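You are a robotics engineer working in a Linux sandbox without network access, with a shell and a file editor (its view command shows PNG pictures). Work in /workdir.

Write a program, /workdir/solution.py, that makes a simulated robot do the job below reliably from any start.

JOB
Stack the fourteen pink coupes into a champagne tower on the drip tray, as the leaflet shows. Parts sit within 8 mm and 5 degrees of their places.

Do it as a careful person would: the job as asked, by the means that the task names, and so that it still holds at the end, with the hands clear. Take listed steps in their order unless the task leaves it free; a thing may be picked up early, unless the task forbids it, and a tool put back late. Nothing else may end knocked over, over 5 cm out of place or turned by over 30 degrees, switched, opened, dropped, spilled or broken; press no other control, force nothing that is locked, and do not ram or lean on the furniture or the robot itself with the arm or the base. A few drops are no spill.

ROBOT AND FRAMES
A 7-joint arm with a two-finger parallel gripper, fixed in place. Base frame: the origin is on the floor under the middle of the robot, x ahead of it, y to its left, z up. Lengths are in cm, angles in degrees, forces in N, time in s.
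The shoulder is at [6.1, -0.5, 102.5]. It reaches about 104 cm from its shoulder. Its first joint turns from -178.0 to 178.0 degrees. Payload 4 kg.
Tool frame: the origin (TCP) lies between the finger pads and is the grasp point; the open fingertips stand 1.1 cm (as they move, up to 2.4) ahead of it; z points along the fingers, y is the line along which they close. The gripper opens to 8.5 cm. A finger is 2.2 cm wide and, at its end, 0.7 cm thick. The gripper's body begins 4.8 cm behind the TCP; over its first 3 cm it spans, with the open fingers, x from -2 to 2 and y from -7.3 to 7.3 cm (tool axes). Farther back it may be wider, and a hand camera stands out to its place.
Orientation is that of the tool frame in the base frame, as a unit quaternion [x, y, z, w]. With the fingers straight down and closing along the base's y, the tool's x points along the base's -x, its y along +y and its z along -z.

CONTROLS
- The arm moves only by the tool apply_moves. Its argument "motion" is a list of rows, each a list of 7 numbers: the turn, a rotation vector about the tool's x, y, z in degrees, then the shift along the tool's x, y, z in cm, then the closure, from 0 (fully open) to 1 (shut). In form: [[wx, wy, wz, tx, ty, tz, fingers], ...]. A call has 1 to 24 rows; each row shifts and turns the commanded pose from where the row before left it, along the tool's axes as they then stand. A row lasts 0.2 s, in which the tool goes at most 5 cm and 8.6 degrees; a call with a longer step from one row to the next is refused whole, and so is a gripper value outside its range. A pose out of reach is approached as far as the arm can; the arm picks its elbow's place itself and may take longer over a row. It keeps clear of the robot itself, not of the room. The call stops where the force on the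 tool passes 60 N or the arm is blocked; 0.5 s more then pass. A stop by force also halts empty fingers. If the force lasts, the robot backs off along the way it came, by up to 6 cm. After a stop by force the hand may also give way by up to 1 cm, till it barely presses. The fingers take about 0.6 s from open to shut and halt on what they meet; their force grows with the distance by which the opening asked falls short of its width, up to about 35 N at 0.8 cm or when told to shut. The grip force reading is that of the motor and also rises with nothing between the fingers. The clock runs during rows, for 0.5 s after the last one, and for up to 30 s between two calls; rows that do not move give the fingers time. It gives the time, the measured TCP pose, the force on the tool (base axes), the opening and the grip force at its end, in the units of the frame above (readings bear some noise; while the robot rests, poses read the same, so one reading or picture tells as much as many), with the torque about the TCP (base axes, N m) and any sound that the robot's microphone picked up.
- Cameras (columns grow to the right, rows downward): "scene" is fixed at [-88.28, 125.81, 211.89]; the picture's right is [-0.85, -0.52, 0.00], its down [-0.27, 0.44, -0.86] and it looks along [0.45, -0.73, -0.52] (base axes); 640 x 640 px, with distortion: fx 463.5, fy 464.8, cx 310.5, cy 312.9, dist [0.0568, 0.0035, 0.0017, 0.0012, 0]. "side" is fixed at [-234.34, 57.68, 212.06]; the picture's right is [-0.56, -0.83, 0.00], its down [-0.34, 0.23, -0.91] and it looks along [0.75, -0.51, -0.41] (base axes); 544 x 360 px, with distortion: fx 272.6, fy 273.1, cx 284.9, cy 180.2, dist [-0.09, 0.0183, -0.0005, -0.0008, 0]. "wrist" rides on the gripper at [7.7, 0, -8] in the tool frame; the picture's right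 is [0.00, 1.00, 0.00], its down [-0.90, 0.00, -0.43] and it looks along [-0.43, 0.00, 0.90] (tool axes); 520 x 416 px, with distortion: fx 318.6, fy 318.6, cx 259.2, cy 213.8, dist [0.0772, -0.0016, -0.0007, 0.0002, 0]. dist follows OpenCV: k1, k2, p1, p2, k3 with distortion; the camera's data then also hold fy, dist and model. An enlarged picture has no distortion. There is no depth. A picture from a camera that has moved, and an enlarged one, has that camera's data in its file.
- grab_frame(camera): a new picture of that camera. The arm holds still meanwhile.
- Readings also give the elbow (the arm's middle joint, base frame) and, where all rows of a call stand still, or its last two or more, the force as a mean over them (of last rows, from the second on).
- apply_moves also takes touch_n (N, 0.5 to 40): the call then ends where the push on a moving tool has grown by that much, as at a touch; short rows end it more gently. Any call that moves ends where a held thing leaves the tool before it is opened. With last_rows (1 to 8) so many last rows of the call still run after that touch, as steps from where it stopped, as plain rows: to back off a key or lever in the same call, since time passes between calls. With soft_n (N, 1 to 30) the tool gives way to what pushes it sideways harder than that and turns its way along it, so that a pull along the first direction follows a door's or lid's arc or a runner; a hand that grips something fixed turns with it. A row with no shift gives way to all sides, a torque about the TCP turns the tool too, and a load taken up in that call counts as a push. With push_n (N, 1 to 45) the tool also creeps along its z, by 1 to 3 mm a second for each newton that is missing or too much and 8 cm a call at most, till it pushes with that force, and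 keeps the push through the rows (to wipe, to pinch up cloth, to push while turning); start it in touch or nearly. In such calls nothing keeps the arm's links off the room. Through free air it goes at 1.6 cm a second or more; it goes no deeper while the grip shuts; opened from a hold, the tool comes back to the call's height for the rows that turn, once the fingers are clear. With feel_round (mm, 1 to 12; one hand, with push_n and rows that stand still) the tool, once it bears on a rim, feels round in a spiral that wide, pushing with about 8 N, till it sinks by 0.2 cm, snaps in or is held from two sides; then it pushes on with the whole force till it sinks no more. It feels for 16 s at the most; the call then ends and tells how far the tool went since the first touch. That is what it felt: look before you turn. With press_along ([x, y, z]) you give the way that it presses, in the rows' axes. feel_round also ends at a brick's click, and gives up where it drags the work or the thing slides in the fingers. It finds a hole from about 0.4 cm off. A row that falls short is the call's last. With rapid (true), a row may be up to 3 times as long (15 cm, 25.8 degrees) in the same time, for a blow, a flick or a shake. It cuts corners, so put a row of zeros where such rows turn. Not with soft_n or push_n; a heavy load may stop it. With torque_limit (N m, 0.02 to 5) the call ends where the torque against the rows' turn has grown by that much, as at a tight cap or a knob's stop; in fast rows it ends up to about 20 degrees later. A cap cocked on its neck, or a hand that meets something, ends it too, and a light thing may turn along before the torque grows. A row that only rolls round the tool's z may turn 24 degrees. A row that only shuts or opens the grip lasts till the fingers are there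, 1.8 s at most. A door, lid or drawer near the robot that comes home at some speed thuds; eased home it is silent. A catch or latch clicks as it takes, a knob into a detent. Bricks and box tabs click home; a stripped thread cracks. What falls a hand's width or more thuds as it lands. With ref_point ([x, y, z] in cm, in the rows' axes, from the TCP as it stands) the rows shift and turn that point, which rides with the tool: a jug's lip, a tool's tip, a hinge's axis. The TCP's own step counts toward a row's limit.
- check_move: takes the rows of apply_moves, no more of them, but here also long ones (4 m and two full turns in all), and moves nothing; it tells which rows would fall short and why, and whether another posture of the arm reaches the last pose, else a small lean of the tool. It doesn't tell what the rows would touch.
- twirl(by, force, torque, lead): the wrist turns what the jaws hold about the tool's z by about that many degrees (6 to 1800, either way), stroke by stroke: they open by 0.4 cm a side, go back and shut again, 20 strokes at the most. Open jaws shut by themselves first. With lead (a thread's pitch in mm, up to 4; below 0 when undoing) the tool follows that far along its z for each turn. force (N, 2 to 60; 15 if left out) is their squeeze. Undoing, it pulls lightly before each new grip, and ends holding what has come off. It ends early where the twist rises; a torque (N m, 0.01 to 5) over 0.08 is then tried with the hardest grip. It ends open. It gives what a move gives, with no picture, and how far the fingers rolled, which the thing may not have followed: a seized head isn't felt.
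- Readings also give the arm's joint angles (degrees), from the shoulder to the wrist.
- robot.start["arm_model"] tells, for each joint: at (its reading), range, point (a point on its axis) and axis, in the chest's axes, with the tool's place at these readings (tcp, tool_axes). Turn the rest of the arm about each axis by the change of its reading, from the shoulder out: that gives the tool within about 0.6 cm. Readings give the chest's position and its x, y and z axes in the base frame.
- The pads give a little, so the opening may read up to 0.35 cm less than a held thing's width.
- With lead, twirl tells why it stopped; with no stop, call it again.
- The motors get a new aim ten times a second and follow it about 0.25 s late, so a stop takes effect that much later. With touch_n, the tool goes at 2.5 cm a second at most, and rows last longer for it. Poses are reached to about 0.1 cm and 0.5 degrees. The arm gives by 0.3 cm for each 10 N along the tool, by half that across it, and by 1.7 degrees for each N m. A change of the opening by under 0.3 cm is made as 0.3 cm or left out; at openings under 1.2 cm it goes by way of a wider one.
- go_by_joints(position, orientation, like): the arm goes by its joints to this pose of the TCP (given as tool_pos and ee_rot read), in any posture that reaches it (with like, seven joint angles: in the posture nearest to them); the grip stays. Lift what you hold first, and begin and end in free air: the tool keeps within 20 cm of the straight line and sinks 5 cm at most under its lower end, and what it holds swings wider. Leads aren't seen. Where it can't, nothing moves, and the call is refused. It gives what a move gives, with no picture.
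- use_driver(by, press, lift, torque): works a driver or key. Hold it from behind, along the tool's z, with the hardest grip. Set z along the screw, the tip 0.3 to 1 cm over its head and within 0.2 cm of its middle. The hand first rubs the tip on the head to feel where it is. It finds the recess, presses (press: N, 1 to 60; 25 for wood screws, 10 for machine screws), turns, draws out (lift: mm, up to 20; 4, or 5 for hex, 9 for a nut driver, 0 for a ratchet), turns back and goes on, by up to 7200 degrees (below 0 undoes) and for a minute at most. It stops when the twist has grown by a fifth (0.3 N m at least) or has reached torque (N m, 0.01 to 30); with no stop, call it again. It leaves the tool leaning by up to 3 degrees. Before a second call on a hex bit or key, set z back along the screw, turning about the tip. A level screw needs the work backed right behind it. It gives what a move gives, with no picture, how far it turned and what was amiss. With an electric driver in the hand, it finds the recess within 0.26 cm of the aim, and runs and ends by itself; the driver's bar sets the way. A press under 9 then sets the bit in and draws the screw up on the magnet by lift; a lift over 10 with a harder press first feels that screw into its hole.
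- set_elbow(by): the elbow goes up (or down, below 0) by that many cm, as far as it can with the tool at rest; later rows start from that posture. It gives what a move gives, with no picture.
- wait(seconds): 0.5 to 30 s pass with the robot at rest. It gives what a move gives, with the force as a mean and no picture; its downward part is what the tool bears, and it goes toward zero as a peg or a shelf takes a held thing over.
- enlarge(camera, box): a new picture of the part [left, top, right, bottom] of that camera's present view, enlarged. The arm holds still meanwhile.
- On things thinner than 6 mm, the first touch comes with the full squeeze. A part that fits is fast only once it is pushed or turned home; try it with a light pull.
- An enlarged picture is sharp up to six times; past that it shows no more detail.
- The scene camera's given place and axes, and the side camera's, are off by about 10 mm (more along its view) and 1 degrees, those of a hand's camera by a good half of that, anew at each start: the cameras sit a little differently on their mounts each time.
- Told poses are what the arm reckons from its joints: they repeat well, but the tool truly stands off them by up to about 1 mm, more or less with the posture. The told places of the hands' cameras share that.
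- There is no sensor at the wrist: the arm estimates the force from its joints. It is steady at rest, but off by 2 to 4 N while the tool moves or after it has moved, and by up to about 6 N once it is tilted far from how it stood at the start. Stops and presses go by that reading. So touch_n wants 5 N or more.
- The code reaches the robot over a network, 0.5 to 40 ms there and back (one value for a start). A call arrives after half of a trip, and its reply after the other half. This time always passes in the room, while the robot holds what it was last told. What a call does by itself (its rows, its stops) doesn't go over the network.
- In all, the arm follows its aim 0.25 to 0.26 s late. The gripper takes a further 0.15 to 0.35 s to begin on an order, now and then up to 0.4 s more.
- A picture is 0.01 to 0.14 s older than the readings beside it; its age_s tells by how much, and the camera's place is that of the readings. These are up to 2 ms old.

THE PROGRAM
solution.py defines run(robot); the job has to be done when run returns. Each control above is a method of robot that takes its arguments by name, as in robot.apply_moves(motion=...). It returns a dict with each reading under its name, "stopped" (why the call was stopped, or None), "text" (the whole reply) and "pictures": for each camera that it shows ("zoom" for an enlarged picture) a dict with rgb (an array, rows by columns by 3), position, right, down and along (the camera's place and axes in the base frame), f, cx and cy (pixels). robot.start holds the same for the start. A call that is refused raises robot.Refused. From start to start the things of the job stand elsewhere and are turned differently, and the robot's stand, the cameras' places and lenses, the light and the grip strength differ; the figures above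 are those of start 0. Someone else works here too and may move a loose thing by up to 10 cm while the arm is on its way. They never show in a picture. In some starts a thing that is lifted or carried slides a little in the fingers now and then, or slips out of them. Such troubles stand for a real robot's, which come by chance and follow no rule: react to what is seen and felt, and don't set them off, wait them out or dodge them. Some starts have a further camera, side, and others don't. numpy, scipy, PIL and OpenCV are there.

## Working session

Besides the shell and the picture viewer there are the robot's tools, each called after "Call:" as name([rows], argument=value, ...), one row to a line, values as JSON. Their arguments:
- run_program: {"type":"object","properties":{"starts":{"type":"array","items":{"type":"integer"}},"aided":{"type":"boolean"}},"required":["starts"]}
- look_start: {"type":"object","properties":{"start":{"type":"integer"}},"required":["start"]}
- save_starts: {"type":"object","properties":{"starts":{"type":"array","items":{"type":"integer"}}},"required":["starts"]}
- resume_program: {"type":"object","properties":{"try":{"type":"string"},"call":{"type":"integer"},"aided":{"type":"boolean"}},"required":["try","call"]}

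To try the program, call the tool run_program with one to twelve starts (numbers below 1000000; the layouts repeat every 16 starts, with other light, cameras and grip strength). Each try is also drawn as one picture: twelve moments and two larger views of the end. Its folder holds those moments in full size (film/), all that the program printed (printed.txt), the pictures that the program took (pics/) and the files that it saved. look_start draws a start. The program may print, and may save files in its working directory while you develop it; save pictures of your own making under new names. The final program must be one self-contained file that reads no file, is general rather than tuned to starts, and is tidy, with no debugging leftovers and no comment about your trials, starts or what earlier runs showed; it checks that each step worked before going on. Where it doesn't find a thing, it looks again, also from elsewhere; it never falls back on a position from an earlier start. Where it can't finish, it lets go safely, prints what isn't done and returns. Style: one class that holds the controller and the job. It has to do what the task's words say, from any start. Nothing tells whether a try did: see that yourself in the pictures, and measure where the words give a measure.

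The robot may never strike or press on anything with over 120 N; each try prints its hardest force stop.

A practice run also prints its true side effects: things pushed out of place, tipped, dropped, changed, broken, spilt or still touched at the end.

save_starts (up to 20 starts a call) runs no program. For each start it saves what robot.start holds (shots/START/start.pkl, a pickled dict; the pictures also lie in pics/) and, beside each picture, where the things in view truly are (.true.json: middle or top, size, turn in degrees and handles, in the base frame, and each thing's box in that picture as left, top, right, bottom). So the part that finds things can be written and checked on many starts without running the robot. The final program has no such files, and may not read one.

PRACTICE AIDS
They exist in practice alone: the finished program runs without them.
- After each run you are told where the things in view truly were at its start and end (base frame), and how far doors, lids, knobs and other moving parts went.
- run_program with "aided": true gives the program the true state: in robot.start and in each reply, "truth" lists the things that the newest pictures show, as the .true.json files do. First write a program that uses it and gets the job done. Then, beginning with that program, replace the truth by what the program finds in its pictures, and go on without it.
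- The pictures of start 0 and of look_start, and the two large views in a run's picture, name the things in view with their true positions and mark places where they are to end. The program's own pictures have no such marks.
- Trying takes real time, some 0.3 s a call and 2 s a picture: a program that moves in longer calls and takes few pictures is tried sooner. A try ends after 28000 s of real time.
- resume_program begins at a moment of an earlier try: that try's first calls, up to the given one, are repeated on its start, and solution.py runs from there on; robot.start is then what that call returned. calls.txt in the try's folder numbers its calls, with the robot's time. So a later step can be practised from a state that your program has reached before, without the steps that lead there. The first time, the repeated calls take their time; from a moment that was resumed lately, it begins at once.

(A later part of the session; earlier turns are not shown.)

Call:
run_program(starts=[8], aided=true)

```text
start 8: the program crashed; ended at 0 s after 1 calls; force stops 0; side effects: none; picture: runs/002_start8/film.png
truly, at the start (base frame, cm): drip tray middle [44.9, 11.2, 74.8], turned -92.0 degrees; champagne coupe middle [33.0, 32.7, 78.9], turned 92.0 degrees; champagne coupe middle [44.7, 36.5, 78.9], turned -169.0 degrees; champagne coupe middle [78.4, 24.1, 78.9], turned -6.0 degrees; champagne coupe middle [33.6, 46.5, 78.9], turned 92.0 degrees; champagne coupe middle [44.3, 58.4, 78.9], turned -93.0 degrees; champagne coupe middle [58.1, 43.3, 78.9], turned 117.0 degrees; champagne coupe middle [30.9, 61.9, 78.9], turned 24.0 degrees; champagne coupe middle [33.0, -12.6, 78.9], turned 77.0 degrees; champagne coupe middle [50.4, -11.7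, 78.9], turned 7.0 degrees; champagne coupe middle [64.7, -13.6, 78.9], turned -36.0 degrees; champagne coupe middle [32.9, -23.5, 78.9], turned 91.0 degrees; champagne coupe middle [44.5, -25.8, 78.9], turned 10.0 degrees; champagne coupe middle [52.1, -36.4, 78.9], turned 2.0 degrees; champagne coupe middle [34.3, -39.5, 78.9], turned -159.0 degrees; leaflet middle [83.4, -21.6, 87.3], turned -91.0 degrees
truly, at the end (base frame, cm): drip tray middle [44.9, 11.2, 74.8], turned -92.0 degrees; champagne coupe middle [33.0, 32.7, 78.9], turned 92.0 degrees; champagne coupe middle [44.7, 36.5, 78.9], turned -169.0 degrees; champagne coupe middle [78.4, 24.1, 78.9], turned -6.0 degrees; champagne coupe middle [33.6, 46.5, 78.9], turned 92.0 degrees; champagne coupe middle [44.3, 58.4, 78.9], turned -93.0 degrees; champagne coupe middle [58.1, 43.3, 78.9], turned 117.0 degrees; champagne coupe middle [30.9, 61.9, 78.9], turned 24.0 degrees; champagne coupe middle [33.0, -12.6, 78.9], turned 77.0 degrees; champagne coupe middle [50.4, -11.7, 78.9], turned 7.0 degrees; champagne coupe middle [64.7, -13.6, 78.9], turned -36.0 degrees; champagne coupe middle [32.9, -23.5, 78.9], turned 91.0 degrees; champagne coupe middle [44.5, -25.8, 78.9], turned 10.0 degrees; champagne coupe middle [52.1, -36.4, 78.9], turned 2.0 degrees; champagne coupe middle [34.3, -39.5, 78.9], turned -159.0 degrees; leaflet middle [83.4, -21.6, 87.3], turned -91.0 degrees
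 'champagne coupe', 'centre': [44.7, 36.5, 78.9], 'size': [8.0, 8.0, 9.8], 'yaw': -169.0, 'tilt': 0, 'foot_top_z': [74.0, 83.8]}, {'name': 'champagne coupe', 'centre': [78.4, 24.1, 78.9], 'size': [8.0, 8.0, 9.8], 'yaw': -6.0, 'tilt': 0, 'foot_top_z': [74.0, 83.8]}, {'name': 'champagne coupe', 'centre': [33.6, 46.5, 78.9], 'size': [8.0, 8.0, 9.8], 'yaw': 92.0, 'tilt': 0, 'foot_top_z': [74.0, 83.8]}, {'name': 'champagne coupe', 'centre': [44.3, 58.4, 78.9], 'size': [8.0, 8.0, 9.8], 'yaw': -93.0, 'tilt': 0, 'foot_top_z': [74.0, 83.8]}, {'name': 'champagne coupe', 'centre': [58.1, 43.3, 78.9], 'size': [8.0, 8.0, 9.8], 'yaw': 117.0, 'tilt': 0, 'foot_top_z': [74.0, 83.8]}, {'name': 'champagne coupe', 'centre': [30.9, 61.9, 78.9], 'size': [8.0, 8.0, 9.8], 'yaw': 24.0, 'tilt': 0, 'foot_top_z': [74.0, 83.8]}, {'name': 'champagne coupe', 'centre': [33.0, -12.6, 78.9], 'size': [8.0, 8.0, 9.8], 'yaw': 77.0, 'tilt': 0, 'foot_top_z': [74.0, 83.8]}, {'name': 'champagne coupe', 'centre': [50.4, -11.7, 78.9], 'size': [8.0, 8.0, 9.8], 'yaw': 7.0, 'tilt': 0, 'foot_top_z': [74.0, 83.8]}, {'name': 'champagne coupe', 'centre': [64.7, -13.6, 78.9], 'size': [8.0, 8.0, 9.8], 'yaw': -36.0, 'tilt': 0, 'foot_top_z': [74.0, 83.8]}, {'name': 'champagne coupe', 'centre': [32.9, -23.5, 78.9], 'size': [8.0, 8.0, 9.8], 'yaw': 91.0, 'tilt': 0, 'foot_top_z': [74.0, 83.8]}, {'name': 'champagne coupe', 'centre': [44.5, -25.8, 78.9], 'size': [8.0, 8.0, 9.8], 'yaw': 10.0, 'tilt': 0, 'foot_top_z': [74.0, 83.8]}, {'name': 'champagne coupe', 'centre': [52.1, -36.4, 78.9], 'size': [8.0, 8.0, 9.8], 'yaw': 2.0, 'tilt': 0, 'foot_top_z': [74.0, 83.8]}, {'name': 'champagne coupe', 'centre': [34.3, -39.5, 78.9], 'size': [8.0, 8.0, 9.8], 'yaw': -159.0, 'tilt': 0, 'foot_top_z': [74.0, 83.8]}, {'name': 'leaflet', 'centre':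 [83.4, -21.6, 87.3], 'size': [42.0, 19.3, 26.5], 'yaw': -91.0, 'tilt': 0, 'foot_top_z': [74.0, 100.5]}]
Traceback (most recent call last):
  File "solution.py", line 17, in run
    r = robot.go_by_joints(position=list(p),orientation=list(q))
Refused: it found no way there; nothing moved
```

```bash
cd /workdir; ls runs/002_start8 runs/002_start8/*/; cat runs/002_start8/calls.txt; cat > kin.py <<'E'
import numpy as np,pickle
from scipy.spatial.transform import Rotation as Rot
def rotm(v):
    t=np.linalg.norm(v)
    if t<1e-12: return np.eye(3)
    k=v/t;K=np.array([[0,-k[2],k[1]],[k[2],0,-k[0]],[-k[1],k[0],0]])
    return np.eye(3)+np.sin(t)*K+(1-np.cos(t))*K@K
class Arm:
    def __init__(s,st):
        m=st['arm_model']; s.at=np.array(m['at']); s.rng=np.array(m['range']); c=np.array(st['chest position'])
        s.pt=np.array(m['point'])+c; s.ax=np.array(m['axis']); s.ax/=np.linalg.norm(s.ax,axis=1)[:,None]
        s.tcp=np.array(m['tcp'])+c; s.R0=Rot.from_matrix(np.array(m['tool_axes']).T).as_matrix()
    def fk(s,q):
        R=np.eye(3);t=np.zeros(3);P=[];A=[]
        for i in range(7):
            P.append(R@s.pt[i]+t);A.append(R@s.ax[i])
            Ri=rotm(s.ax[i]*np.radians(q[i]-s.at[i]))
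            t=t+R@(s.pt[i]-Ri@s.pt[i]);R=R@Ri
        return R@s.tcp+t,R@s.R0,np.array(P),np.array(A)
    def ik(s,p,R,q0,n=100):
        q=np.array(q0,float)
        for _ in range(n):
            pp,RR,P,A=s.fk(q)
            e=np.r_[p-pp,20*Rot.from_matrix(R@RR.T).as_rotvec()]
            if np.linalg.norm(e)<0.02: return q,True
            J=np.vstack([np.cross(A,pp-P).T,20*A.T])
            dq=np.degrees(J.T@np.linalg.solve(J@J.T+1.0*np.eye(6),e))
            dq*=min(1,15/np.abs(dq).max())
            q=np.clip(q+dq,s.rng[:,0],s.rng[:,1])
        return q,False
if __name__=='__main__':
    np.set_printoptions(precision=2,suppress=True,linewidth=150)
    for k in (0,8,10):
        st=pickle.load(open(f'shots/{k}/start.pkl','rb')); a=Arm(st)
        p,R,P,A=a.fk(np.zeros(7)); print(p,R,P,A,sep='\n')
E
python3 kin.py
```

```text
runs/002_start8:
film
film.png
pics
printed.txt
solution.py

runs/002_start8/film/:
00_0s.png
01_0s.png
02_0s.png
03_0s.png
04_0s.png
05_0s.png
06_0s.png
07_0s.png
08_0s.png
09_0s.png
10_0s.png
11_0s.png

runs/002_start8/pics/:
000_scene.json
000_scene.png
000_side.json
000_side.png
000_wrist.json
000_wrist.png
[  5.98   0.13 206.92]
[[-1. -0. -0.]
 [ 0. -1. -0.]
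 [-0. -0.  1.]]
[[  5.99   0.    89.62]
 [  5.99  -0.54 102.46]
 [  5.98  -1.18 123.5 ]
 [  5.99  -0.54 144.54]
 [  5.99   0.1  165.38]
 [  5.98   0.12 175.97]
 [  5.98   0.14 192.72]]
[[ 0.  0.  1.]
 [ 0.  1.  0.]
 [ 0.  0. -1.]
 [-0.  1.  0.]
 [ 0. -0. -1.]
 [ 0.  1.  0.]
 [ 0.  0. -1.]]
[  5.98   0.15 206.95]
[[-1. -0. -0.]
 [ 0. -1.  0.]
 [-0.  0.  1.]]
[[  5.99   0.    89.65]
 [  5.99  -0.54 102.49]
 [  5.99  -1.17 123.53]
 [  5.98  -0.54 144.56]
 [  5.98   0.1  165.41]
 [  5.98   0.12 176.  ]
 [  5.98   0.14 192.74]]
[[ 0.  0.  1.]
 [ 0.  1.  0.]
 [ 0. -0. -1.]
 [ 0.  1. -0.]
 [ 0. -0. -1.]
 [ 0.  1. -0.]
 [ 0. -0. -1.]]
[  6.     0.12 206.94]
[[-1. -0. -0.]
 [ 0. -1. -0.]
 [-0. -0.  1.]]
[[  6.    -0.02  89.63]
 [  6.    -0.56 102.47]
 [  6.    -1.2  123.51]
 [  6.    -0.56 144.54]
 [  6.     0.08 165.39]
 [  6.     0.1  175.99]
 [  6.     0.12 192.73]]
[[ 0.  0.  1.]
 [-0.  1.  0.]
 [-0. -0. -1.]
 [-0.  1. -0.]
 [ 0. -0. -1.]
 [-0.  1. -0.]
 [ 0.  0. -1.]]cat: runs/002_start8/calls.txt: No such file or directory
```

```bash
cd /workdir; cat > solution.py <<'E'
import numpy as np
from scipy.spatial.transform import Rotation as Rot

def look(cam, target, s=-1):
    a = np.array(target,float)-cam; a/=np.linalg.norm(a)
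    r = s*np.cross(a,[0,0,1.]); r/=np.linalg.norm(r)
    d = np.cross(a,r)
    C = np.array([r,d,a]).T
    Ct = np.array([[0,1,0],[-0.9027,0,-0.4302],[-0.4302,0,0.9027]]).T
    R = C@Ct.T
    return np.array(cam)-R@np.array([7.7,0,-8]), Rot.from_matrix(R).as_quat()

def run(robot):
    p,q = look(np.array([45.,-21,115]),[82,-21,81])
    r = robot.go_by_joints(position=list(p),orientation=list(q))
    print(r['text'])
    r = robot.grab_frame(camera='wrist')
    print(r['text']); print(r.keys())
    for box in ([100,100,420,356],[110,140,270,268],[250,140,410,268],[110,220,270,348],[250,220,410,348]):
        r = robot.enlarge(camera='wrist',box=box)
        print(r['text'],{k:(v if k!='rgb' else v.shape) for k,v in r['pictures']['zoom'].items()})
    p,q = look(np.array([12.,-50,92]),[34.3,-39.5,80])
    r = robot.go_by_joints(position=list(p),orientation=list(q))
    print(r['text'])
    r = robot.grab_frame(camera='wrist')
    r = robot.enlarge(camera='wrist',box=[160,130,360,290])
E
```

```text
(no output)
```

Call:
run_program(starts=[8])

```text
start 8: the program ran to its end; ended at 7 s after 10 calls; force stops 0; side effects: none; picture: runs/003_start8/film.png
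truly, at the start (base frame, cm): drip tray middle [44.9, 11.2, 74.8], turned -92.0 degrees; champagne coupe middle [33.0, 32.7, 78.9], turned 92.0 degrees; champagne coupe middle [44.7, 36.5, 78.9], turned -169.0 degrees; champagne coupe middle [78.4, 24.1, 78.9], turned -6.0 degrees; champagne coupe middle [33.6, 46.5, 78.9], turned 92.0 degrees; champagne coupe middle [44.3, 58.4, 78.9], turned -93.0 degrees; champagne coupe middle [58.1, 43.3, 78.9], turned 117.0 degrees; champagne coupe middle [30.9, 61.9, 78.9], turned 24.0 degrees; champagne coupe middle [33.0, -12.6, 78.9], turned 77.0 degrees; champagne coupe middle [50.4, -11.7, 78.9], turned 7.0 degrees; champagne coupe middle [64.7, -13.6, 78.9], turned -36.0 degrees; champagne coupe middle [32.9, -23.5, 78.9], turned 91.0 degrees; champagne coupe middle [44.5, -25.8, 78.9], turned 10.0 degrees; champagne coupe middle [52.1, -36.4, 78.9], turned 2.0 degrees; champagne coupe middle [34.3, -39.5, 78.9], turned -159.0 degrees; leaflet middle [83.4, -21.6, 87.3], turned -91.0 degrees
truly, at the end (base frame, cm): drip tray middle [44.9, 11.2, 74.8], turned -92.0 degrees; champagne coupe middle [33.0, 32.7, 78.9], turned 92.0 degrees; champagne coupe middle [44.7, 36.5, 78.9], turned -169.0 degrees; champagne coupe middle [78.4, 24.1, 78.9], turned -6.0 degrees; champagne coupe middle [33.6, 46.5, 78.9], turned 92.0 degrees; champagne coupe middle [44.3, 58.4, 78.9], turned -93.0 degrees; champagne coupe middle [58.1, 43.3, 78.9], turned 117.0 degrees; champagne coupe middle [30.9, 61.9, 78.9], turned 24.0 degrees; champagne coupe middle [33.0, -12.6, 78.9], turned 77.0 degrees; champagne coupe middle [50.4, -11.7, 78.9], turned 7.0 degrees; champagne coupe middle [64.7, -13.6, 78.9], turned -36.0 degrees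; champagne coupe middle [32.9, -23.5, 78.9], turned 91.0 degrees; champagne coupe middle [44.5, -25.8, 78.9], turned 10.0 degrees; champagne coupe middle [52.1, -36.4, 78.9], turned 2.0 degrees; champagne coupe middle [34.3, -39.5, 78.9], turned -159.0 degrees
time: 2.0
tool_pos: [55.13, -21.0, 110.42]
ee_rot: [0.001, 0.982, 0.001, 0.19]
ft_force: [1.6, 0.9, 1.4]
torque: [-0.09, 0.18, 0.06]
grip_width: 8.53
gripper_force: 0.0
joint angles: [2.5, 19.2, 46.0, 81.6, -29.6, 69.3, -133.4]
elbow: [20.31, -0.1, 142.09]
chest position: [-0.01, 0.0, 102.49]
chest axes: [[1.0, 0.0, 0.0], [0.0, 1.0, 0.0], [0.0, 0.0, 1.0]]
taken
dict_keys(['stopped', 'text', 'taken', 'pictures'])
1.65 times; it has an f, cx and cy of its own {'position': array([ 45.09, -20.96, 115.09]), 'right': array([-2.e-04,  1.e+00,  7.e-04]), 'down': array([ 6.783e-01, -4.000e-04,  7.348e-01]), 'along': array([ 7.348e-01,  7.000e-04, -6.783e-01]), 'f': 525.8, 'cx': 258.7, 'cy': 185.8, 'age_s': 0.128, 'rgb': (417, 520, 3)}
3.27 times; it has an f, cx and cy of its own {'position': array([ 45.09, -20.96, 115.08]), 'right': array([-2.e-04,  1.e+00,  7.e-04]), 'down': array([ 6.784e-01, -4.000e-04,  7.347e-01]), 'along': array([ 7.347e-01,  6.000e-04, -6.784e-01]), 'f': 1042.3, 'cx': 482.3, 'cy': 240.2, 'age_s': 0.115, 'rgb': (417, 520, 3)}
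3.27 times; it has an f, cx and cy of its own {'position': array([ 45.09, -20.95, 115.08]), 'right': array([-3.e-04,  1.e+00,  7.e-04]), 'down': array([ 6.784e-01, -4.000e-04,  7.347e-01]), 'along': array([ 7.347e-01,  7.000e-04, -6.784e-01]), 'f': 1042.3, 'cx': 32.5, 'cy': 240.2, 'age_s': 0.112, 'rgb': (417, 520, 3)}
3.30 times; it has an f, cx and cy of its own {'position': array([ 45.09, -20.95, 115.08]), 'right': array([-3.e-04,  1.e+00,  7.e-04]), 'down': array([ 6.784e-01, -3.000e-04,  7.347e-01]), 'along': array([ 7.347e-01,  7.000e-04, -6.784e-01]), 'f': 1051.0, 'cx': 484.2, 'cy': -20.2, 'age_s': 0.122, 'rgb': (417, 520, 3)}
3.30 times; it has an f, cx and cy of its own {'position': array([ 45.09, -20.95, 115.08]), 'right': array([-3.e-04,  1.e+00,  7.e-04]), 'down': array([ 6.785e-01, -3.000e-04,  7.346e-01]), 'along': array([ 7.346e-01,  7.000e-04, -6.785e-01]), 'f': 1051.5, 'cx': 30.4, 'cy': -20.3, 'age_s': 0.118, 'rgb': (417, 520, 3)}
time: 7.4
tool_pos: [21.98, -45.33, 90.55]
ee_rot: [-0.206, 0.921, 0.072, 0.322]
ft_force: [1.5, 1.1, 0.9]
torque: [-0.19, 0.16, -0.02]
grip_width: 8.53
gripper_force: 0.2
joint angles: [-87.7, 42.3, 6.9, 84.6, -38.7, 78.1, -44.4]
elbow: [6.61, -28.42, 133.5]
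chest position: [-0.01, 0.0, 102.49]
chest axes: [[1.0, 0.0, 0.0], [0.0, 1.0, 0.0], [0.0, 0.0, 1.0]]
```

```bash
cd /workdir; ls runs/003_start8/pics; cat runs/003_start8/calls.txt; python3 - <<'E'
import cv2,glob,numpy as np
fs=sorted(glob.glob('runs/003_start8/pics/*.png'))[3:]
print(fs)
ims=[cv2.resize(cv2.imread(f),(650,520))[::-1,::-1] for f in fs]
while len(ims)%3: ims.append(ims[0]*0)
cv2.imwrite('v.png',np.vstack([np.hstack(ims[i:i+3]) for i in range(0,len(ims),3)]))
E
```

```text
000_scene.json
000_scene.png
000_side.json
000_side.png
000_wrist.json
000_wrist.png
002_wrist.json
002_wrist.png
003_zoom.json
003_zoom.png
004_zoom.json
004_zoom.png
005_zoom.json
005_zoom.png
006_zoom.json
006_zoom.png
007_zoom.json
007_zoom.png
010_wrist.json
010_wrist.png
011_zoom.json
011_zoom.png
1 2.0 s go_by_joints
2 2.1 s grab_frame
3 2.1 s enlarge
4 2.1 s enlarge
5 2.1 s enlarge
6 2.1 s enlarge
7 2.2 s enlarge
8 7.4 s go_by_joints
9 7.4 s grab_frame
10 7.4 s enlarge
['runs/003_start8/pics/002_wrist.png', 'runs/003_start8/pics/003_zoom.png', 'runs/003_start8/pics/004_zoom.png', 'runs/003_start8/pics/005_zoom.png', 'runs/003_start8/pics/006_zoom.png', 'runs/003_start8/pics/007_zoom.png', 'runs/003_start8/pics/010_wrist.png', 'runs/003_start8/pics/011_zoom.png']
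```

View /workdir/v.png

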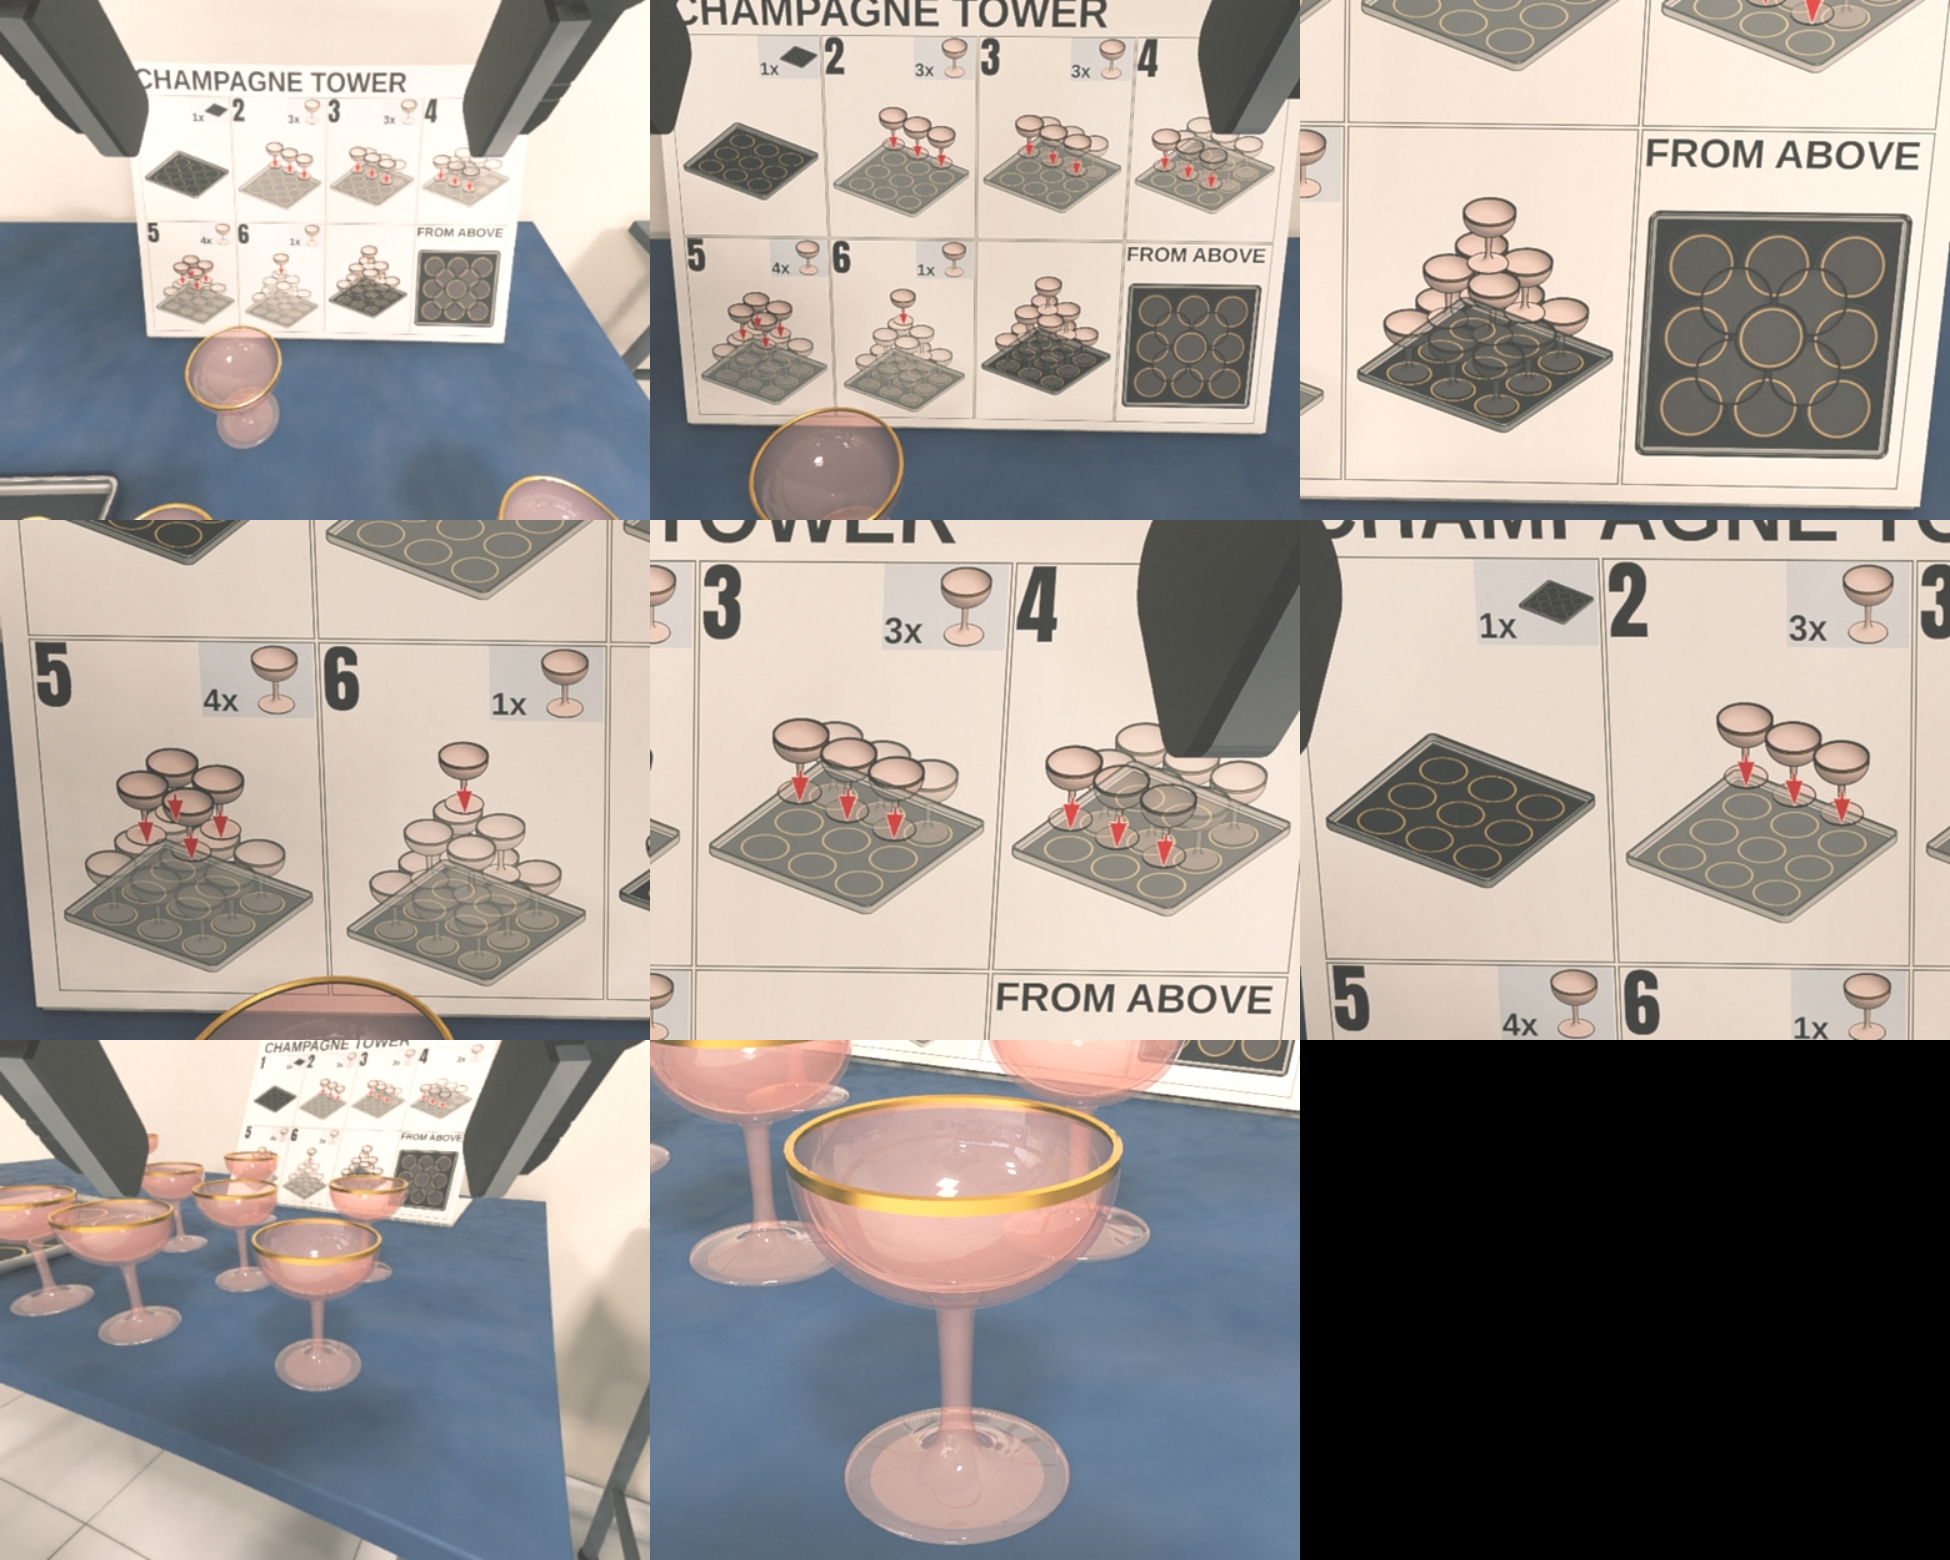

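```bash
cd /workdir; cat > base.py <<'E'
import numpy as np, time
from scipy.spatial.transform import Rotation as Rot
UP=np.array([0,0,1.])
def rotm(v):
    t=np.linalg.norm(v)
    if t<1e-12: return np.eye(3)
    k=v/t;K=np.array([[0,-k[2],k[1]],[k[2],0,-k[0]],[-k[1],k[0],0]])
    return np.eye(3)+np.sin(t)*K+(1-np.cos(t))*K@K
def att(yaw,lean):
    y,l=np.radians([yaw,lean]); h=np.array([np.cos(y),np.sin(y),0])
    z=np.sin(l)*h-np.cos(l)*UP; x=np.cos(l)*h+np.sin(l)*UP
    return np.array([x,np.cross(z,x),z]).T
class B:
    def __init__(s,robot):
        s.robot=robot; s.grip=0; s.take(robot.start)
    def take(s,r):
        if 'tool_pos' in r:
            s.p=np.array(r['tool_pos']); s.R=Rot.from_quat(r['ee_rot']).as_matrix(); s.r=r
        if 'truth' in r: s.truth=r['truth']
        return r
    def joints(s,p,R,like=None):
        kw={} if like is None else dict(like=list(map(float,like)))
        r=s.take(s.robot.go_by_joints(position=list(map(float,p)),orientation=list(map(float,Rot.from_matrix(R).as_quat())),**kw))
        s.rep('joints',p,R); return r
    def rep(s,n,p,R):
        r=s.r
        print(n,'t',r['time'],'err',np.round(s.p-p,2),np.round(np.degrees(Rot.from_matrix(s.R@R.T).as_rotvec()),2),'q',r['joint angles'],'F',r['ft_force'],'w',r['grip_width'],r['gripper_force'],r['stopped'],list(r.get('pictures',{})), 'real %.1f'%(time.time()%1000))
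    def line(s,p,R=None,step=3.,turn=6.,**kw):
        R=s.R if R is None else R
        w=Rot.from_matrix(s.R.T@R).as_rotvec(); d=np.array(p)-s.p
        n=int(max(1,np.ceil(np.linalg.norm(d)/step),np.ceil(np.degrees(np.linalg.norm(w))/turn)))
        rows=[];Rc=s.R
        for i in range(n):
            rows.append([*np.degrees(w/n),*(Rc.T@d/n),s.grip]);Rc=Rc@rotm(w/n)
        for i in range(0,n,24):
            r=s.take(s.robot.apply_moves(motion=np.array(rows[i:i+24]).tolist(),**kw))
        s.rep('line',p,R); return r
    def fingers(s,g):
        s.grip=g; p,R=s.p,s.R
        r=s.take(s.robot.apply_moves(motion=[[0,0,0,0,0,0,g]])); s.rep('grip',p,R); return r
    def pic(s): return s.take(s.robot.grab_frame(camera='wrist'))['pictures']['wrist']
E
cat base.py > solution.py; cat >> solution.py <<'E'
def run(robot):
    b=B(robot)
    for az,r in ((-45,48),(-20,48),(10,48),(35,48),(60,48)):
        a=np.radians(az); p=np.array([6+r*np.cos(a),r*np.sin(a),112])
        if az==-45: b.joints(p,att(az,25),[-az,20,0,90,0,50,0])
        else: b.line(p,att(az,25))
        b.pic()
    print(b.r['text'])
    T=np.array([44.9,11.2,105])
    for yaw,lean in((14,25),(104,15),(-76,15),(14,0)):
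        b.line(T,att(yaw,lean)); b.pic()
    c=np.array([50.4,-11.7,83.8])
    b.line(c+[0,0,12],att(-45,0)); b.pic()
    b.line(c+[0,0,3],att(-45,0)); b.pic()
    b.line(c+[0,0,3],att(-45,0))
    b.line(c+[0,0,-1],att(-45,0),step=1); b.pic()
    b.fingers(0.2); b.pic()
    print(b.r['text'])
    b.line(c+[0,0,12],att(-45,0),step=2); b.pic()
    robot.enlarge(camera='wrist',box=[100,160,420,416])
    print([t for t in b.truth if t['centre'][2]>80])
    b.line([53.2,11,95.8],att(45,0),step=2); b.pic()
    b.line([53.2,11,84.5],att(45,0),step=2); b.pic()
    b.line([53.2,11,82.5],att(45,0),step=.3,touch_n=5); b.pic()
    print(b.r['text'])
    b.fingers(0); b.pic()
    b.line([53.2,11,95],att(45,0),step=1); b.pic()
    print(b.truth)
E
```

```text
(no output)
```

Call:
run_program(starts=[8], aided=true)

```text
start 8: the program ran to its end; ended at 61 s after 47 calls; force stops 0; side effects: none; picture: runs/004_start8/film.png
truly, at the start (base frame, cm): drip tray middle [44.9, 11.2, 74.8], turned -92.0 degrees; champagne coupe middle [33.0, 32.7, 78.9], turned 92.0 degrees; champagne coupe middle [44.7, 36.5, 78.9], turned -169.0 degrees; champagne coupe middle [78.4, 24.1, 78.9], turned -6.0 degrees; champagne coupe middle [33.6, 46.5, 78.9], turned 92.0 degrees; champagne coupe middle [44.3, 58.4, 78.9], turned -93.0 degrees; champagne coupe middle [58.1, 43.3, 78.9], turned 117.0 degrees; champagne coupe middle [30.9, 61.9, 78.9], turned 24.0 degrees; champagne coupe middle [33.0, -12.6, 78.9], turned 77.0 degrees; champagne coupe middle [50.4, -11.7, 78.9], turned 7.0 degrees; champagne coupe middle [64.7, -13.6, 78.9], turned -36.0 degrees; champagne coupe middle [32.9, -23.5, 78.9], turned 91.0 degrees; champagne coupe middle [44.5, -25.8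, 78.9], turned 10.0 degrees; champagne coupe middle [52.1, -36.4, 78.9], turned 2.0 degrees; champagne coupe middle [34.3, -39.5, 78.9], turned -159.0 degrees; leaflet middle [83.4, -21.6, 87.3], turned -91.0 degrees
truly, at the end (base frame, cm): drip tray middle [44.9, 11.2, 74.8], turned -92.0 degrees; champagne coupe middle [33.0, 32.7, 78.9], turned 92.0 degrees; champagne coupe middle [44.7, 36.5, 78.9], turned -169.0 degrees; champagne coupe middle [78.4, 24.1, 78.9], turned -6.0 degrees; champagne coupe middle [33.6, 46.5, 78.9], turned 92.0 degrees; champagne coupe middle [44.3, 58.4, 78.9], turned -93.0 degrees; champagne coupe middle [58.1, 43.3, 78.9], turned 117.0 degrees; champagne coupe middle [30.9, 61.9, 78.9], turned 24.0 degrees; champagne coupe middle [33.0, -12.6, 78.9], turned 77.0 degrees; champagne coupe middle [50.4, -11.7, 78.9], turned 7.0 degrees; champagne coupe middle [64.7, -13.6, 78.9], turned -36.0 degrees; champagne coupe middle [32.9, -23.5, 78.9], turned 91.0 degrees; champagne coupe middle [44.5, -25.8, 78.9], turned 10.0 degrees; champagne coupe middle [52.1, -36.4, 78.9], turned 2.0 degrees; champagne coupe middle [34.3, -39.5, 78.9], turned -159.0 degrees
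llow a turn about the tool's z of: [360.0, 0.0]
chest position: [-0.01, 0.0, 102.49]
chest axes: [[1.0, 0.0, 0.0], [0.0, 1.0, 0.0], [0.0, 0.0, 1.0]]
grip t 60.5 err [0. 0. 0.] [0. 0. 0.] q [-16.1, 72.5, -117.6, 118.3, 66.5, 116.9, 175.6] F [0.2, 0.1, 0.6] w 8.53 0.1 None [] real 932.8
line t 61.3 err [-15.07  -0.6   -1.1 ] [   3.9   -16.34 -120.47] q [-16.1, 72.5, -117.6, 118.3, 66.5, 116.9, 175.6] F [0.4, 0.2, 0.5] w 8.53 0.1 None [] real 934.3
[{'name': 'drip tray', 'centre': [44.9, 11.2, 74.8], 'size': [29.0, 29.0, 1.6], 'yaw': -92.0, 'tilt': 0, 'foot_top_z': [74.0, 75.6]}, {'name': 'champagne coupe', 'centre': [33.0, 32.7, 78.9], 'size': [8.0, 8.0, 9.8], 'yaw': 92.0, 'tilt': 0, 'foot_top_z': [74.0, 83.8]}, {'name': 'champagne coupe', 'centre': [44.7, 36.5, 78.9], 'size': [8.0, 8.0, 9.8], 'yaw': -169.0, 'tilt': 0, 'foot_top_z': [74.0, 83.8]}, {'name': 'champagne coupe', 'centre': [78.4, 24.1, 78.9], 'size': [8.0, 8.0, 9.8], 'yaw': -6.0, 'tilt': 0, 'foot_top_z': [74.0, 83.8]}, {'name': 'champagne coupe', 'centre': [33.6, 46.5, 78.9], 'size': [8.0, 8.0, 9.8], 'yaw': 92.0, 'tilt': 0, 'foot_top_z': [74.0, 83.8]}, {'name': 'champagne coupe', 'centre': [44.3, 58.4, 78.9], 'size': [8.0, 8.0, 9.8], 'yaw': -93.0, 'tilt': 0, 'foot_top_z': [74.0, 83.8]}, {'name': 'champagne coupe', 'centre': [58.1, 43.3, 78.9], 'size': [8.0, 8.0, 9.8], 'yaw': 117.0, 'tilt': 0, 'foot_top_z': [74.0, 83.8]}, {'name': 'champagne coupe', 'centre': [30.9, 61.9, 78.9], 'size': [8.0, 8.0, 9.8], 'yaw': 24.0, 'tilt': 0, 'foot_top_z': [74.0, 83.8]}, {'name': 'champagne coupe', 'centre': [33.0, -12.6, 78.9], 'size': [8.0, 8.0, 9.8], 'yaw': 77.0, 'tilt': 0, 'foot_top_z': [74.0, 83.8]}, {'name': 'champagne coupe', 'centre': [50.4, -11.7, 78.9], 'size': [8.0, 8.0, 9.8], 'yaw': 7.0, 'tilt': 0, 'foot_top_z': [74.0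, 83.8]}, {'name': 'champagne coupe', 'centre': [64.7, -13.6, 78.9], 'size': [8.0, 8.0, 9.8], 'yaw': -36.0, 'tilt': 0, 'foot_top_z': [74.0, 83.8]}, {'name': 'champagne coupe', 'centre': [32.9, -23.5, 78.9], 'size': [8.0, 8.0, 9.8], 'yaw': 91.0, 'tilt': 0, 'foot_top_z': [74.0, 83.8]}, {'name': 'champagne coupe', 'centre': [44.5, -25.8, 78.9], 'size': [8.0, 8.0, 9.8], 'yaw': 10.0, 'tilt': 0, 'foot_top_z': [74.0, 83.8]}, {'name': 'champagne coupe', 'centre': [52.1, -36.4, 78.9], 'size': [8.0, 8.0, 9.8], 'yaw': 2.0, 'tilt': 0, 'foot_top_z': [74.0, 83.8]}, {'name': 'champagne coupe', 'centre': [34.3, -39.5, 78.9], 'size': [8.0, 8.0, 9.8], 'yaw': -159.0, 'tilt': 0, 'foot_top_z': [74.0, 83.8]}]
```

```bash
cd /workdir; cut -c1-260 runs/004_start8/printed.txt; cat runs/004_start8/calls.txt | tr '\n' ';'
```

```text
joints t 8.9 err [-0.01 -0.04  0.  ] [ 0.33  0.1  -0.22] q [-4.3, 5.7, 46.3, 93.6, -7.2, 57.9, 6.8] F [1.6, 1.4, 0.5] w 8.53 0.0 None [] real 877.4
line t 11.7 err [-0.06 -0.   -0.09] [-0.39  0.07 -0.03] q [9.5, 4.9, 32.7, 94.0, -4.1, 56.9, 4.1] F [0.0, 0.1, 0.6] w 8.53 0.2 None [] real 881.5
line t 14.0 err [-0.15  0.03  0.07] [-0.26 -0.19  0.28] q [24.6, 4.5, 16.0, 93.6, -1.9, 56.9, 2.1] F [0.3, 0.1, 0.0] w 8.53 0.0 None [] real 884.1
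line t 15.9 err [ 0.03 -0.04  0.02] [ 0.26  0.01 -0.12] q [42.5, 4.9, 8.9, 93.1, -1.7, 57.0, 1.6] F [0.6, 0.1, 1.0] w 8.53 0.1 None [] real 886.8
line t 18.6 err [ 0.09 -0.05  0.05] [-0.14  0.02 -0.22] q [55.4, 5.4, -4.8, 92.4, 0.7, 57.4, -0.6] F [0.0, -0.2, 1.0] w 8.53 0.1 None [] real 889.3
time: 18.6
tool_pos: [30.09, 41.52, 112.05]
ee_rot: [0.847, 0.487, 0.187, -0.107]
ft_force: [0.0, -0.2, 1.0]
torque: [-0.05, -0.1, 0.06]
grip_width: 8.53
gripper_force: 0.1
joint angles: [55.4, 5.4, -4.8, 92.4, 0.7, 57.4, -0.6]
elbow: [8.59, 2.92, 144.4]
joints allow a turn about the tool's z of: [180.0, -180.0]
chest position: [-0.01, 0.0, 102.49]
chest axes: [[1.0, 0.0, 0.0], [0.0, 1.0, 0.0], [0.0, 0.0, 1.0]]
line t 22.3 err [ 0.05  0.23 -0.09] [ 0.26 -0.13  0.3 ] q [31.8, -2.9, 14.2, 114.4, 2.9, 43.3, -4.9] F [0.5, 0.5, 1.3] w 8.53 0.1 None [] real 892.4
line t 26.1 err [0.02 0.03 0.04] [-0.02  0.04  0.02] q [22.3, 15.0, 23.2, 91.1, -20.7, 79.7, 108.9] F [-0.1, 1.3, 1.9] w 8.53 0.0 None [] real 895.9
line t 32.9 err [-0.14  0.08 -0.09] [  0.08  -0.06 -37.03] q [-15.8, 54.2, -98.1, 80.0, 54.3, 117.2, 175.8] F [-0.1, 0.3, 1.1] w 8.53 0.0 None [] real 901.9
line t 33.6 err [-0.24  0.01 -0.19] [ -13.81  -12.14 -125.77] q [-15.9, 54.7, -99.0, 80.6, 54.6, 117.5, 175.5] F [-0.3, 0.7, 0.8] w 8.53 0.0 None [] real 903.4
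line t 34.4 err [-5.77 22.81  8.79] [-14.84  -3.07 -66.74] q [-16.5, 54.9, -99.4, 81.4, 54.7, 116.9, 175.8] F [0.9, 1.4, 1.5] w 8.53 0.0 None [] real 904.9
line t 35.1 err [-5.86 22.54 17.6 ] [-14.64  -3.55 -66.33] q [-16.8, 55.8, -100.9, 82.5, 55.7, 117.5, 175.1] F [0.3, 0.5, 2.3] w 8.53 0.0 None [] real 906.2
line t 35.9 err [-5.81 22.32 17.34] [-14.19  -3.46 -65.84] q [-17.6, 56.0, -101.4, 83.2, 56.0, 117.0, 175.5] F [-0.7, 0.9, 1.6] w 8.53 0.0 None [] real 907.3
line t 37.5 err [-6.43 21.48 20.39] [-13.52  -3.56 -63.39] q [-19.3, 58.3, -104.7, 87.0, 57.3, 117.3, 175.2] F [1.1, 1.0, 1.9] w 8.53 0.1 None [] real 909.2
grip t 38.6 err [0. 0. 0.] [0. 0. 0.] q [-19.3, 58.3, -104.7, 87.0, 57.2, 117.3, 175.2] F [1.1, 1.0, 1.9] w 6.8 0.1 None [] real 910.6
time: 38.6
tool_pos: [43.97, 9.78, 103.19]
ee_rot: [-0.579, 0.807, -0.07, -0.092]
ft_force: [1.1, 1.0, 1.9]
mean force: [1.16, 1.06, 1.94]
torque: [-0.04, 0.04, -0.07]
grip_width: 6.8
gripper_force: 0.1
joint angles: [-19.3, 58.3, -104.7, 87.0, 57.2, 117.3, 175.2]
elbow: [38.99, -12.98, 125.1]
joints allow a turn about the tool's z of: [360.0, 0.0]
chest position: [-0.01, 0.0, 102.49]
chest axes: [[1.0, 0.0, 0.0], [0.0, 1.0, 0.0], [0.0, 0.0, 1.0]]
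line t 39.4 err [-6.46 21.35  7.31] [-13.52  -3.56 -63.39] q [-19.5, 58.3, -104.7, 87.2, 57.3, 117.2, 175.1] F [0.2, 1.0, 1.5] w 6.8 0.2 None [] real 911.9
[]
line t 40.9 err [-9.45 -1.3   7.1 ] [  -8.68  -15.15 -151.45] q [-19.6, 59.1, -106.1, 88.2, 57.8, 117.4, 175.2] F [0.5, 1.5, 2.2] w 6.8 0.1 None [] real 914.5
line t 42.3 err [-9.65 -1.21 18.1 ] [  -8.58  -15.22 -150.29] q [-19.6, 59.3, -106.1, 89.1, 57.8, 117.1, 175.6] F [1.2, 1.3, 1.7] w 6.8 0.0 None [] real 917.1
line t 59.4 err [-15.07  -0.6   11.4 ] [   3.9   -16.34 -120.47] q [-16.1, 72.5, -117.6, 118.3, 66.5, 116.9, 175.6] F [0.4, 0.2, 0.6] w 6.8 0.1 None [] real 931.1
time: 59.4
tool_pos: [38.13, 10.4, 93.9]
ee_rot: [0.781, -0.612, 0.119, 0.019]
ft_force: [0.4, 0.2, 0.6]
torque: [0.11, -0.09, 0.07]
grip_width: 6.8
gripper_force: 0.1
joint angles: [-16.1, 72.5, -117.6, 118.3, 66.5, 116.9, 175.6]
elbow: [44.0, -12.48, 115.69]
joints allow a turn about the tool's z of: [360.0, 0.0]
chest position: [-0.01, 0.0, 102.49]
chest axes: [[1.0, 0.0, 0.0], [0.0, 1.0, 0.0], [0.0, 0.0, 1.0]]
grip t 60.5 err [0. 0. 0.] [0. 0. 0.] q [-16.1, 72.5, -117.6, 118.3, 66.5, 116.9, 175.6] F [0.2, 0.1, 0.6] w 8.53 0.1 None [] real 932.8
line t 61.3 err [-15.07  -0.6   -1.1 ] [   3.9   -16.34 -120.47] q [-16.1, 72.5, -117.6, 118.3, 66.5, 116.9, 175.6] F [0.4, 0.2, 0.5] w 8.53 0.1 None [] real 934.3
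[{'name': 'drip tray', 'centre': [44.9, 11.2, 74.8], 'size': [29.0, 29.0, 1.6], 'yaw': -92.0, 'tilt': 0, 'foot_top_z': [74.0, 75.6]}, {'name': 'champagne coupe', 'centre': [33.0, 32.7, 78.9], 'size': [8.0, 8.0, 9.8], 'yaw': 92.0, 'tilt': 0, 'foot_top_z': [74.0
1 8.9 s go_by_joints;2 9.0 s grab_frame;3 11.7 s apply_moves;4 11.7 s grab_frame;5 14.0 s apply_moves;6 14.0 s grab_frame;7 15.9 s apply_moves;8 15.9 s grab_frame;9 18.6 s apply_moves;10 18.6 s grab_frame;11 22.3 s apply_moves;12 22.3 s grab_frame;13 26.1 s apply_moves;14 26.1 s grab_frame;15 31.4 s apply_moves;16 32.9 s apply_moves;17 32.9 s grab_frame;18 33.6 s apply_moves;19 33.6 s grab_frame;20 34.4 s apply_moves;21 34.4 s grab_frame;22 35.1 s apply_moves;23 35.1 s grab_frame;24 35.9 s apply_moves;25 36.6 s apply_moves;26 37.5 s apply_moves;27 37.5 s grab_frame;28 38.6 s apply_moves;29 38.6 s grab_frame;30 39.4 s apply_moves;31 39.4 s grab_frame;32 39.4 s enlarge;33 40.1 s apply_moves;34 40.9 s apply_moves;35 40.9 s grab_frame;36 41.6 s apply_moves;37 42.3 s apply_moves;38 42.3 s grab_frame;39 47.6 s apply_moves;40 53.0 s apply_moves;41 58.3 s apply_moves;42 59.4 s apply_moves;43 59.4 s grab_frame;44 60.5 s apply_moves;45 60.6 s grab_frame;46 61.3 s apply_moves;47 61.3 s grab_frame;
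```

View /workdir/runs/004_start8/film.png

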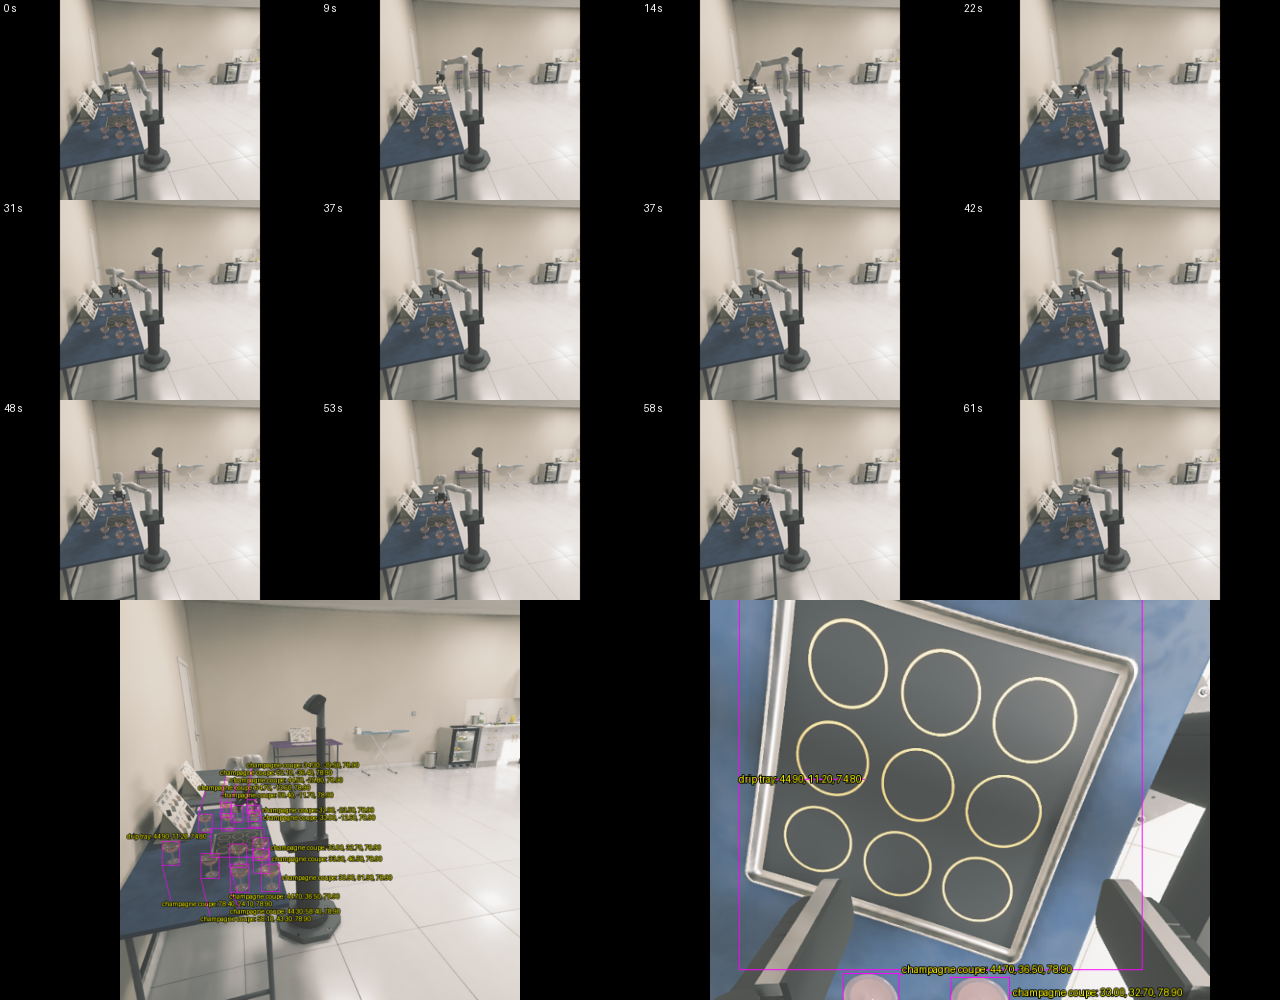

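```bash
cd /workdir; cat >> base.py <<'E'
    def coords(s):
        d=s.p-[6,0,0]; az=np.degrees(np.arctan2(d[1],d[0])); y=s.R[:,1]
        yaw=np.degrees(np.arctan2(y[1],y[0]))+90
        lean=np.degrees(np.arcsin(s.R[2,0]))
        return np.array([az,np.hypot(d[0],d[1]),d[2],(yaw-az+180)%360-180,lean])
    def arc(s,p,yaw,lean,step=3.,turn=6.,**kw):
        a=s.coords(); d=np.array(p)-[6,0,0]; az=np.degrees(np.arctan2(d[1],d[0]))
        b=np.array([az,np.hypot(d[0],d[1]),d[2],(yaw-az+180)%360-180,lean])
        def pose(c): return np.array([6+c[1]*np.cos(np.radians(c[0])),c[1]*np.sin(np.radians(c[0])),c[2]]),att(c[0]+c[3],c[4])
        e=b-a
        n=int(max(1,np.ceil(np.linalg.norm([np.radians(e[0])*max(a[1],b[1]),e[1],e[2]])/step),np.ceil(np.hypot(e[0]+e[3],e[4])/turn)))
        rows=[];pc,Rc=s.p,s.R
        for i in range(1,n+1):
            pn,Rn=pose(a+e*i/n)
            rows.append([*np.degrees(Rot.from_matrix(Rc.T@Rn).as_rotvec()),*(Rc.T@(pn-pc)),s.grip]);pc,Rc=pn,Rn
        for i in range(0,n,24):
            r=s.take(s.robot.apply_moves(motion=np.array(rows[i:i+24]).tolist(),**kw))
        s.rep('arc',pn,Rn); return r
    def still(s,p,R):
        s.take(s.robot.apply_moves(motion=[[0,0,0,0,0,0,s.grip]])); s.rep('still',p,R)
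E
cat base.py > solution.py; cat >> solution.py <<'E'
def run(robot):
    b=B(robot)
    T=np.array([44.9,11.2,105])
    b.joints(T,att(14,25),[-14,0,0,110,0,50,0]); b.still(T,att(14,25))
    for yaw,lean in((104,15),(-76,15),(14,0)):
        b.arc(T,yaw,lean); b.still(T,att(yaw,lean)); b.pic()
        b.arc(T,yaw,lean); b.still(T,att(yaw,lean))
    c=np.array([50.4,-11.7,83.8])
    b.arc(c+[0,0,12],-45,0); b.pic()
    b.arc(c+[0,0,3],-45,0); b.pic()
    b.arc(c+[0,0,3],-45,0)
    b.arc(c+[0,0,-1],-45,0,step=1); b.pic()
    b.fingers(0.2); b.pic()
    b.arc(c+[0,0,12],-45,0,step=2); b.pic()
    robot.enlarge(camera='wrist',box=[100,160,420,416])
    print([t for t in b.truth if t['centre'][2]>80])
    b.arc([53.2,11,95.8],45,0,step=2); b.pic()
    b.arc([53.2,11,84.5],45,0,step=2); b.pic()
    b.arc([53.2,11,82.5],45,0,step=.3,touch_n=5); b.pic()
    print(b.r['text'])
    b.fingers(0); b.pic()
    b.arc([53.2,11,95],45,0,step=1); b.pic()
    print(b.truth)
E
```

```text
(no output)
```

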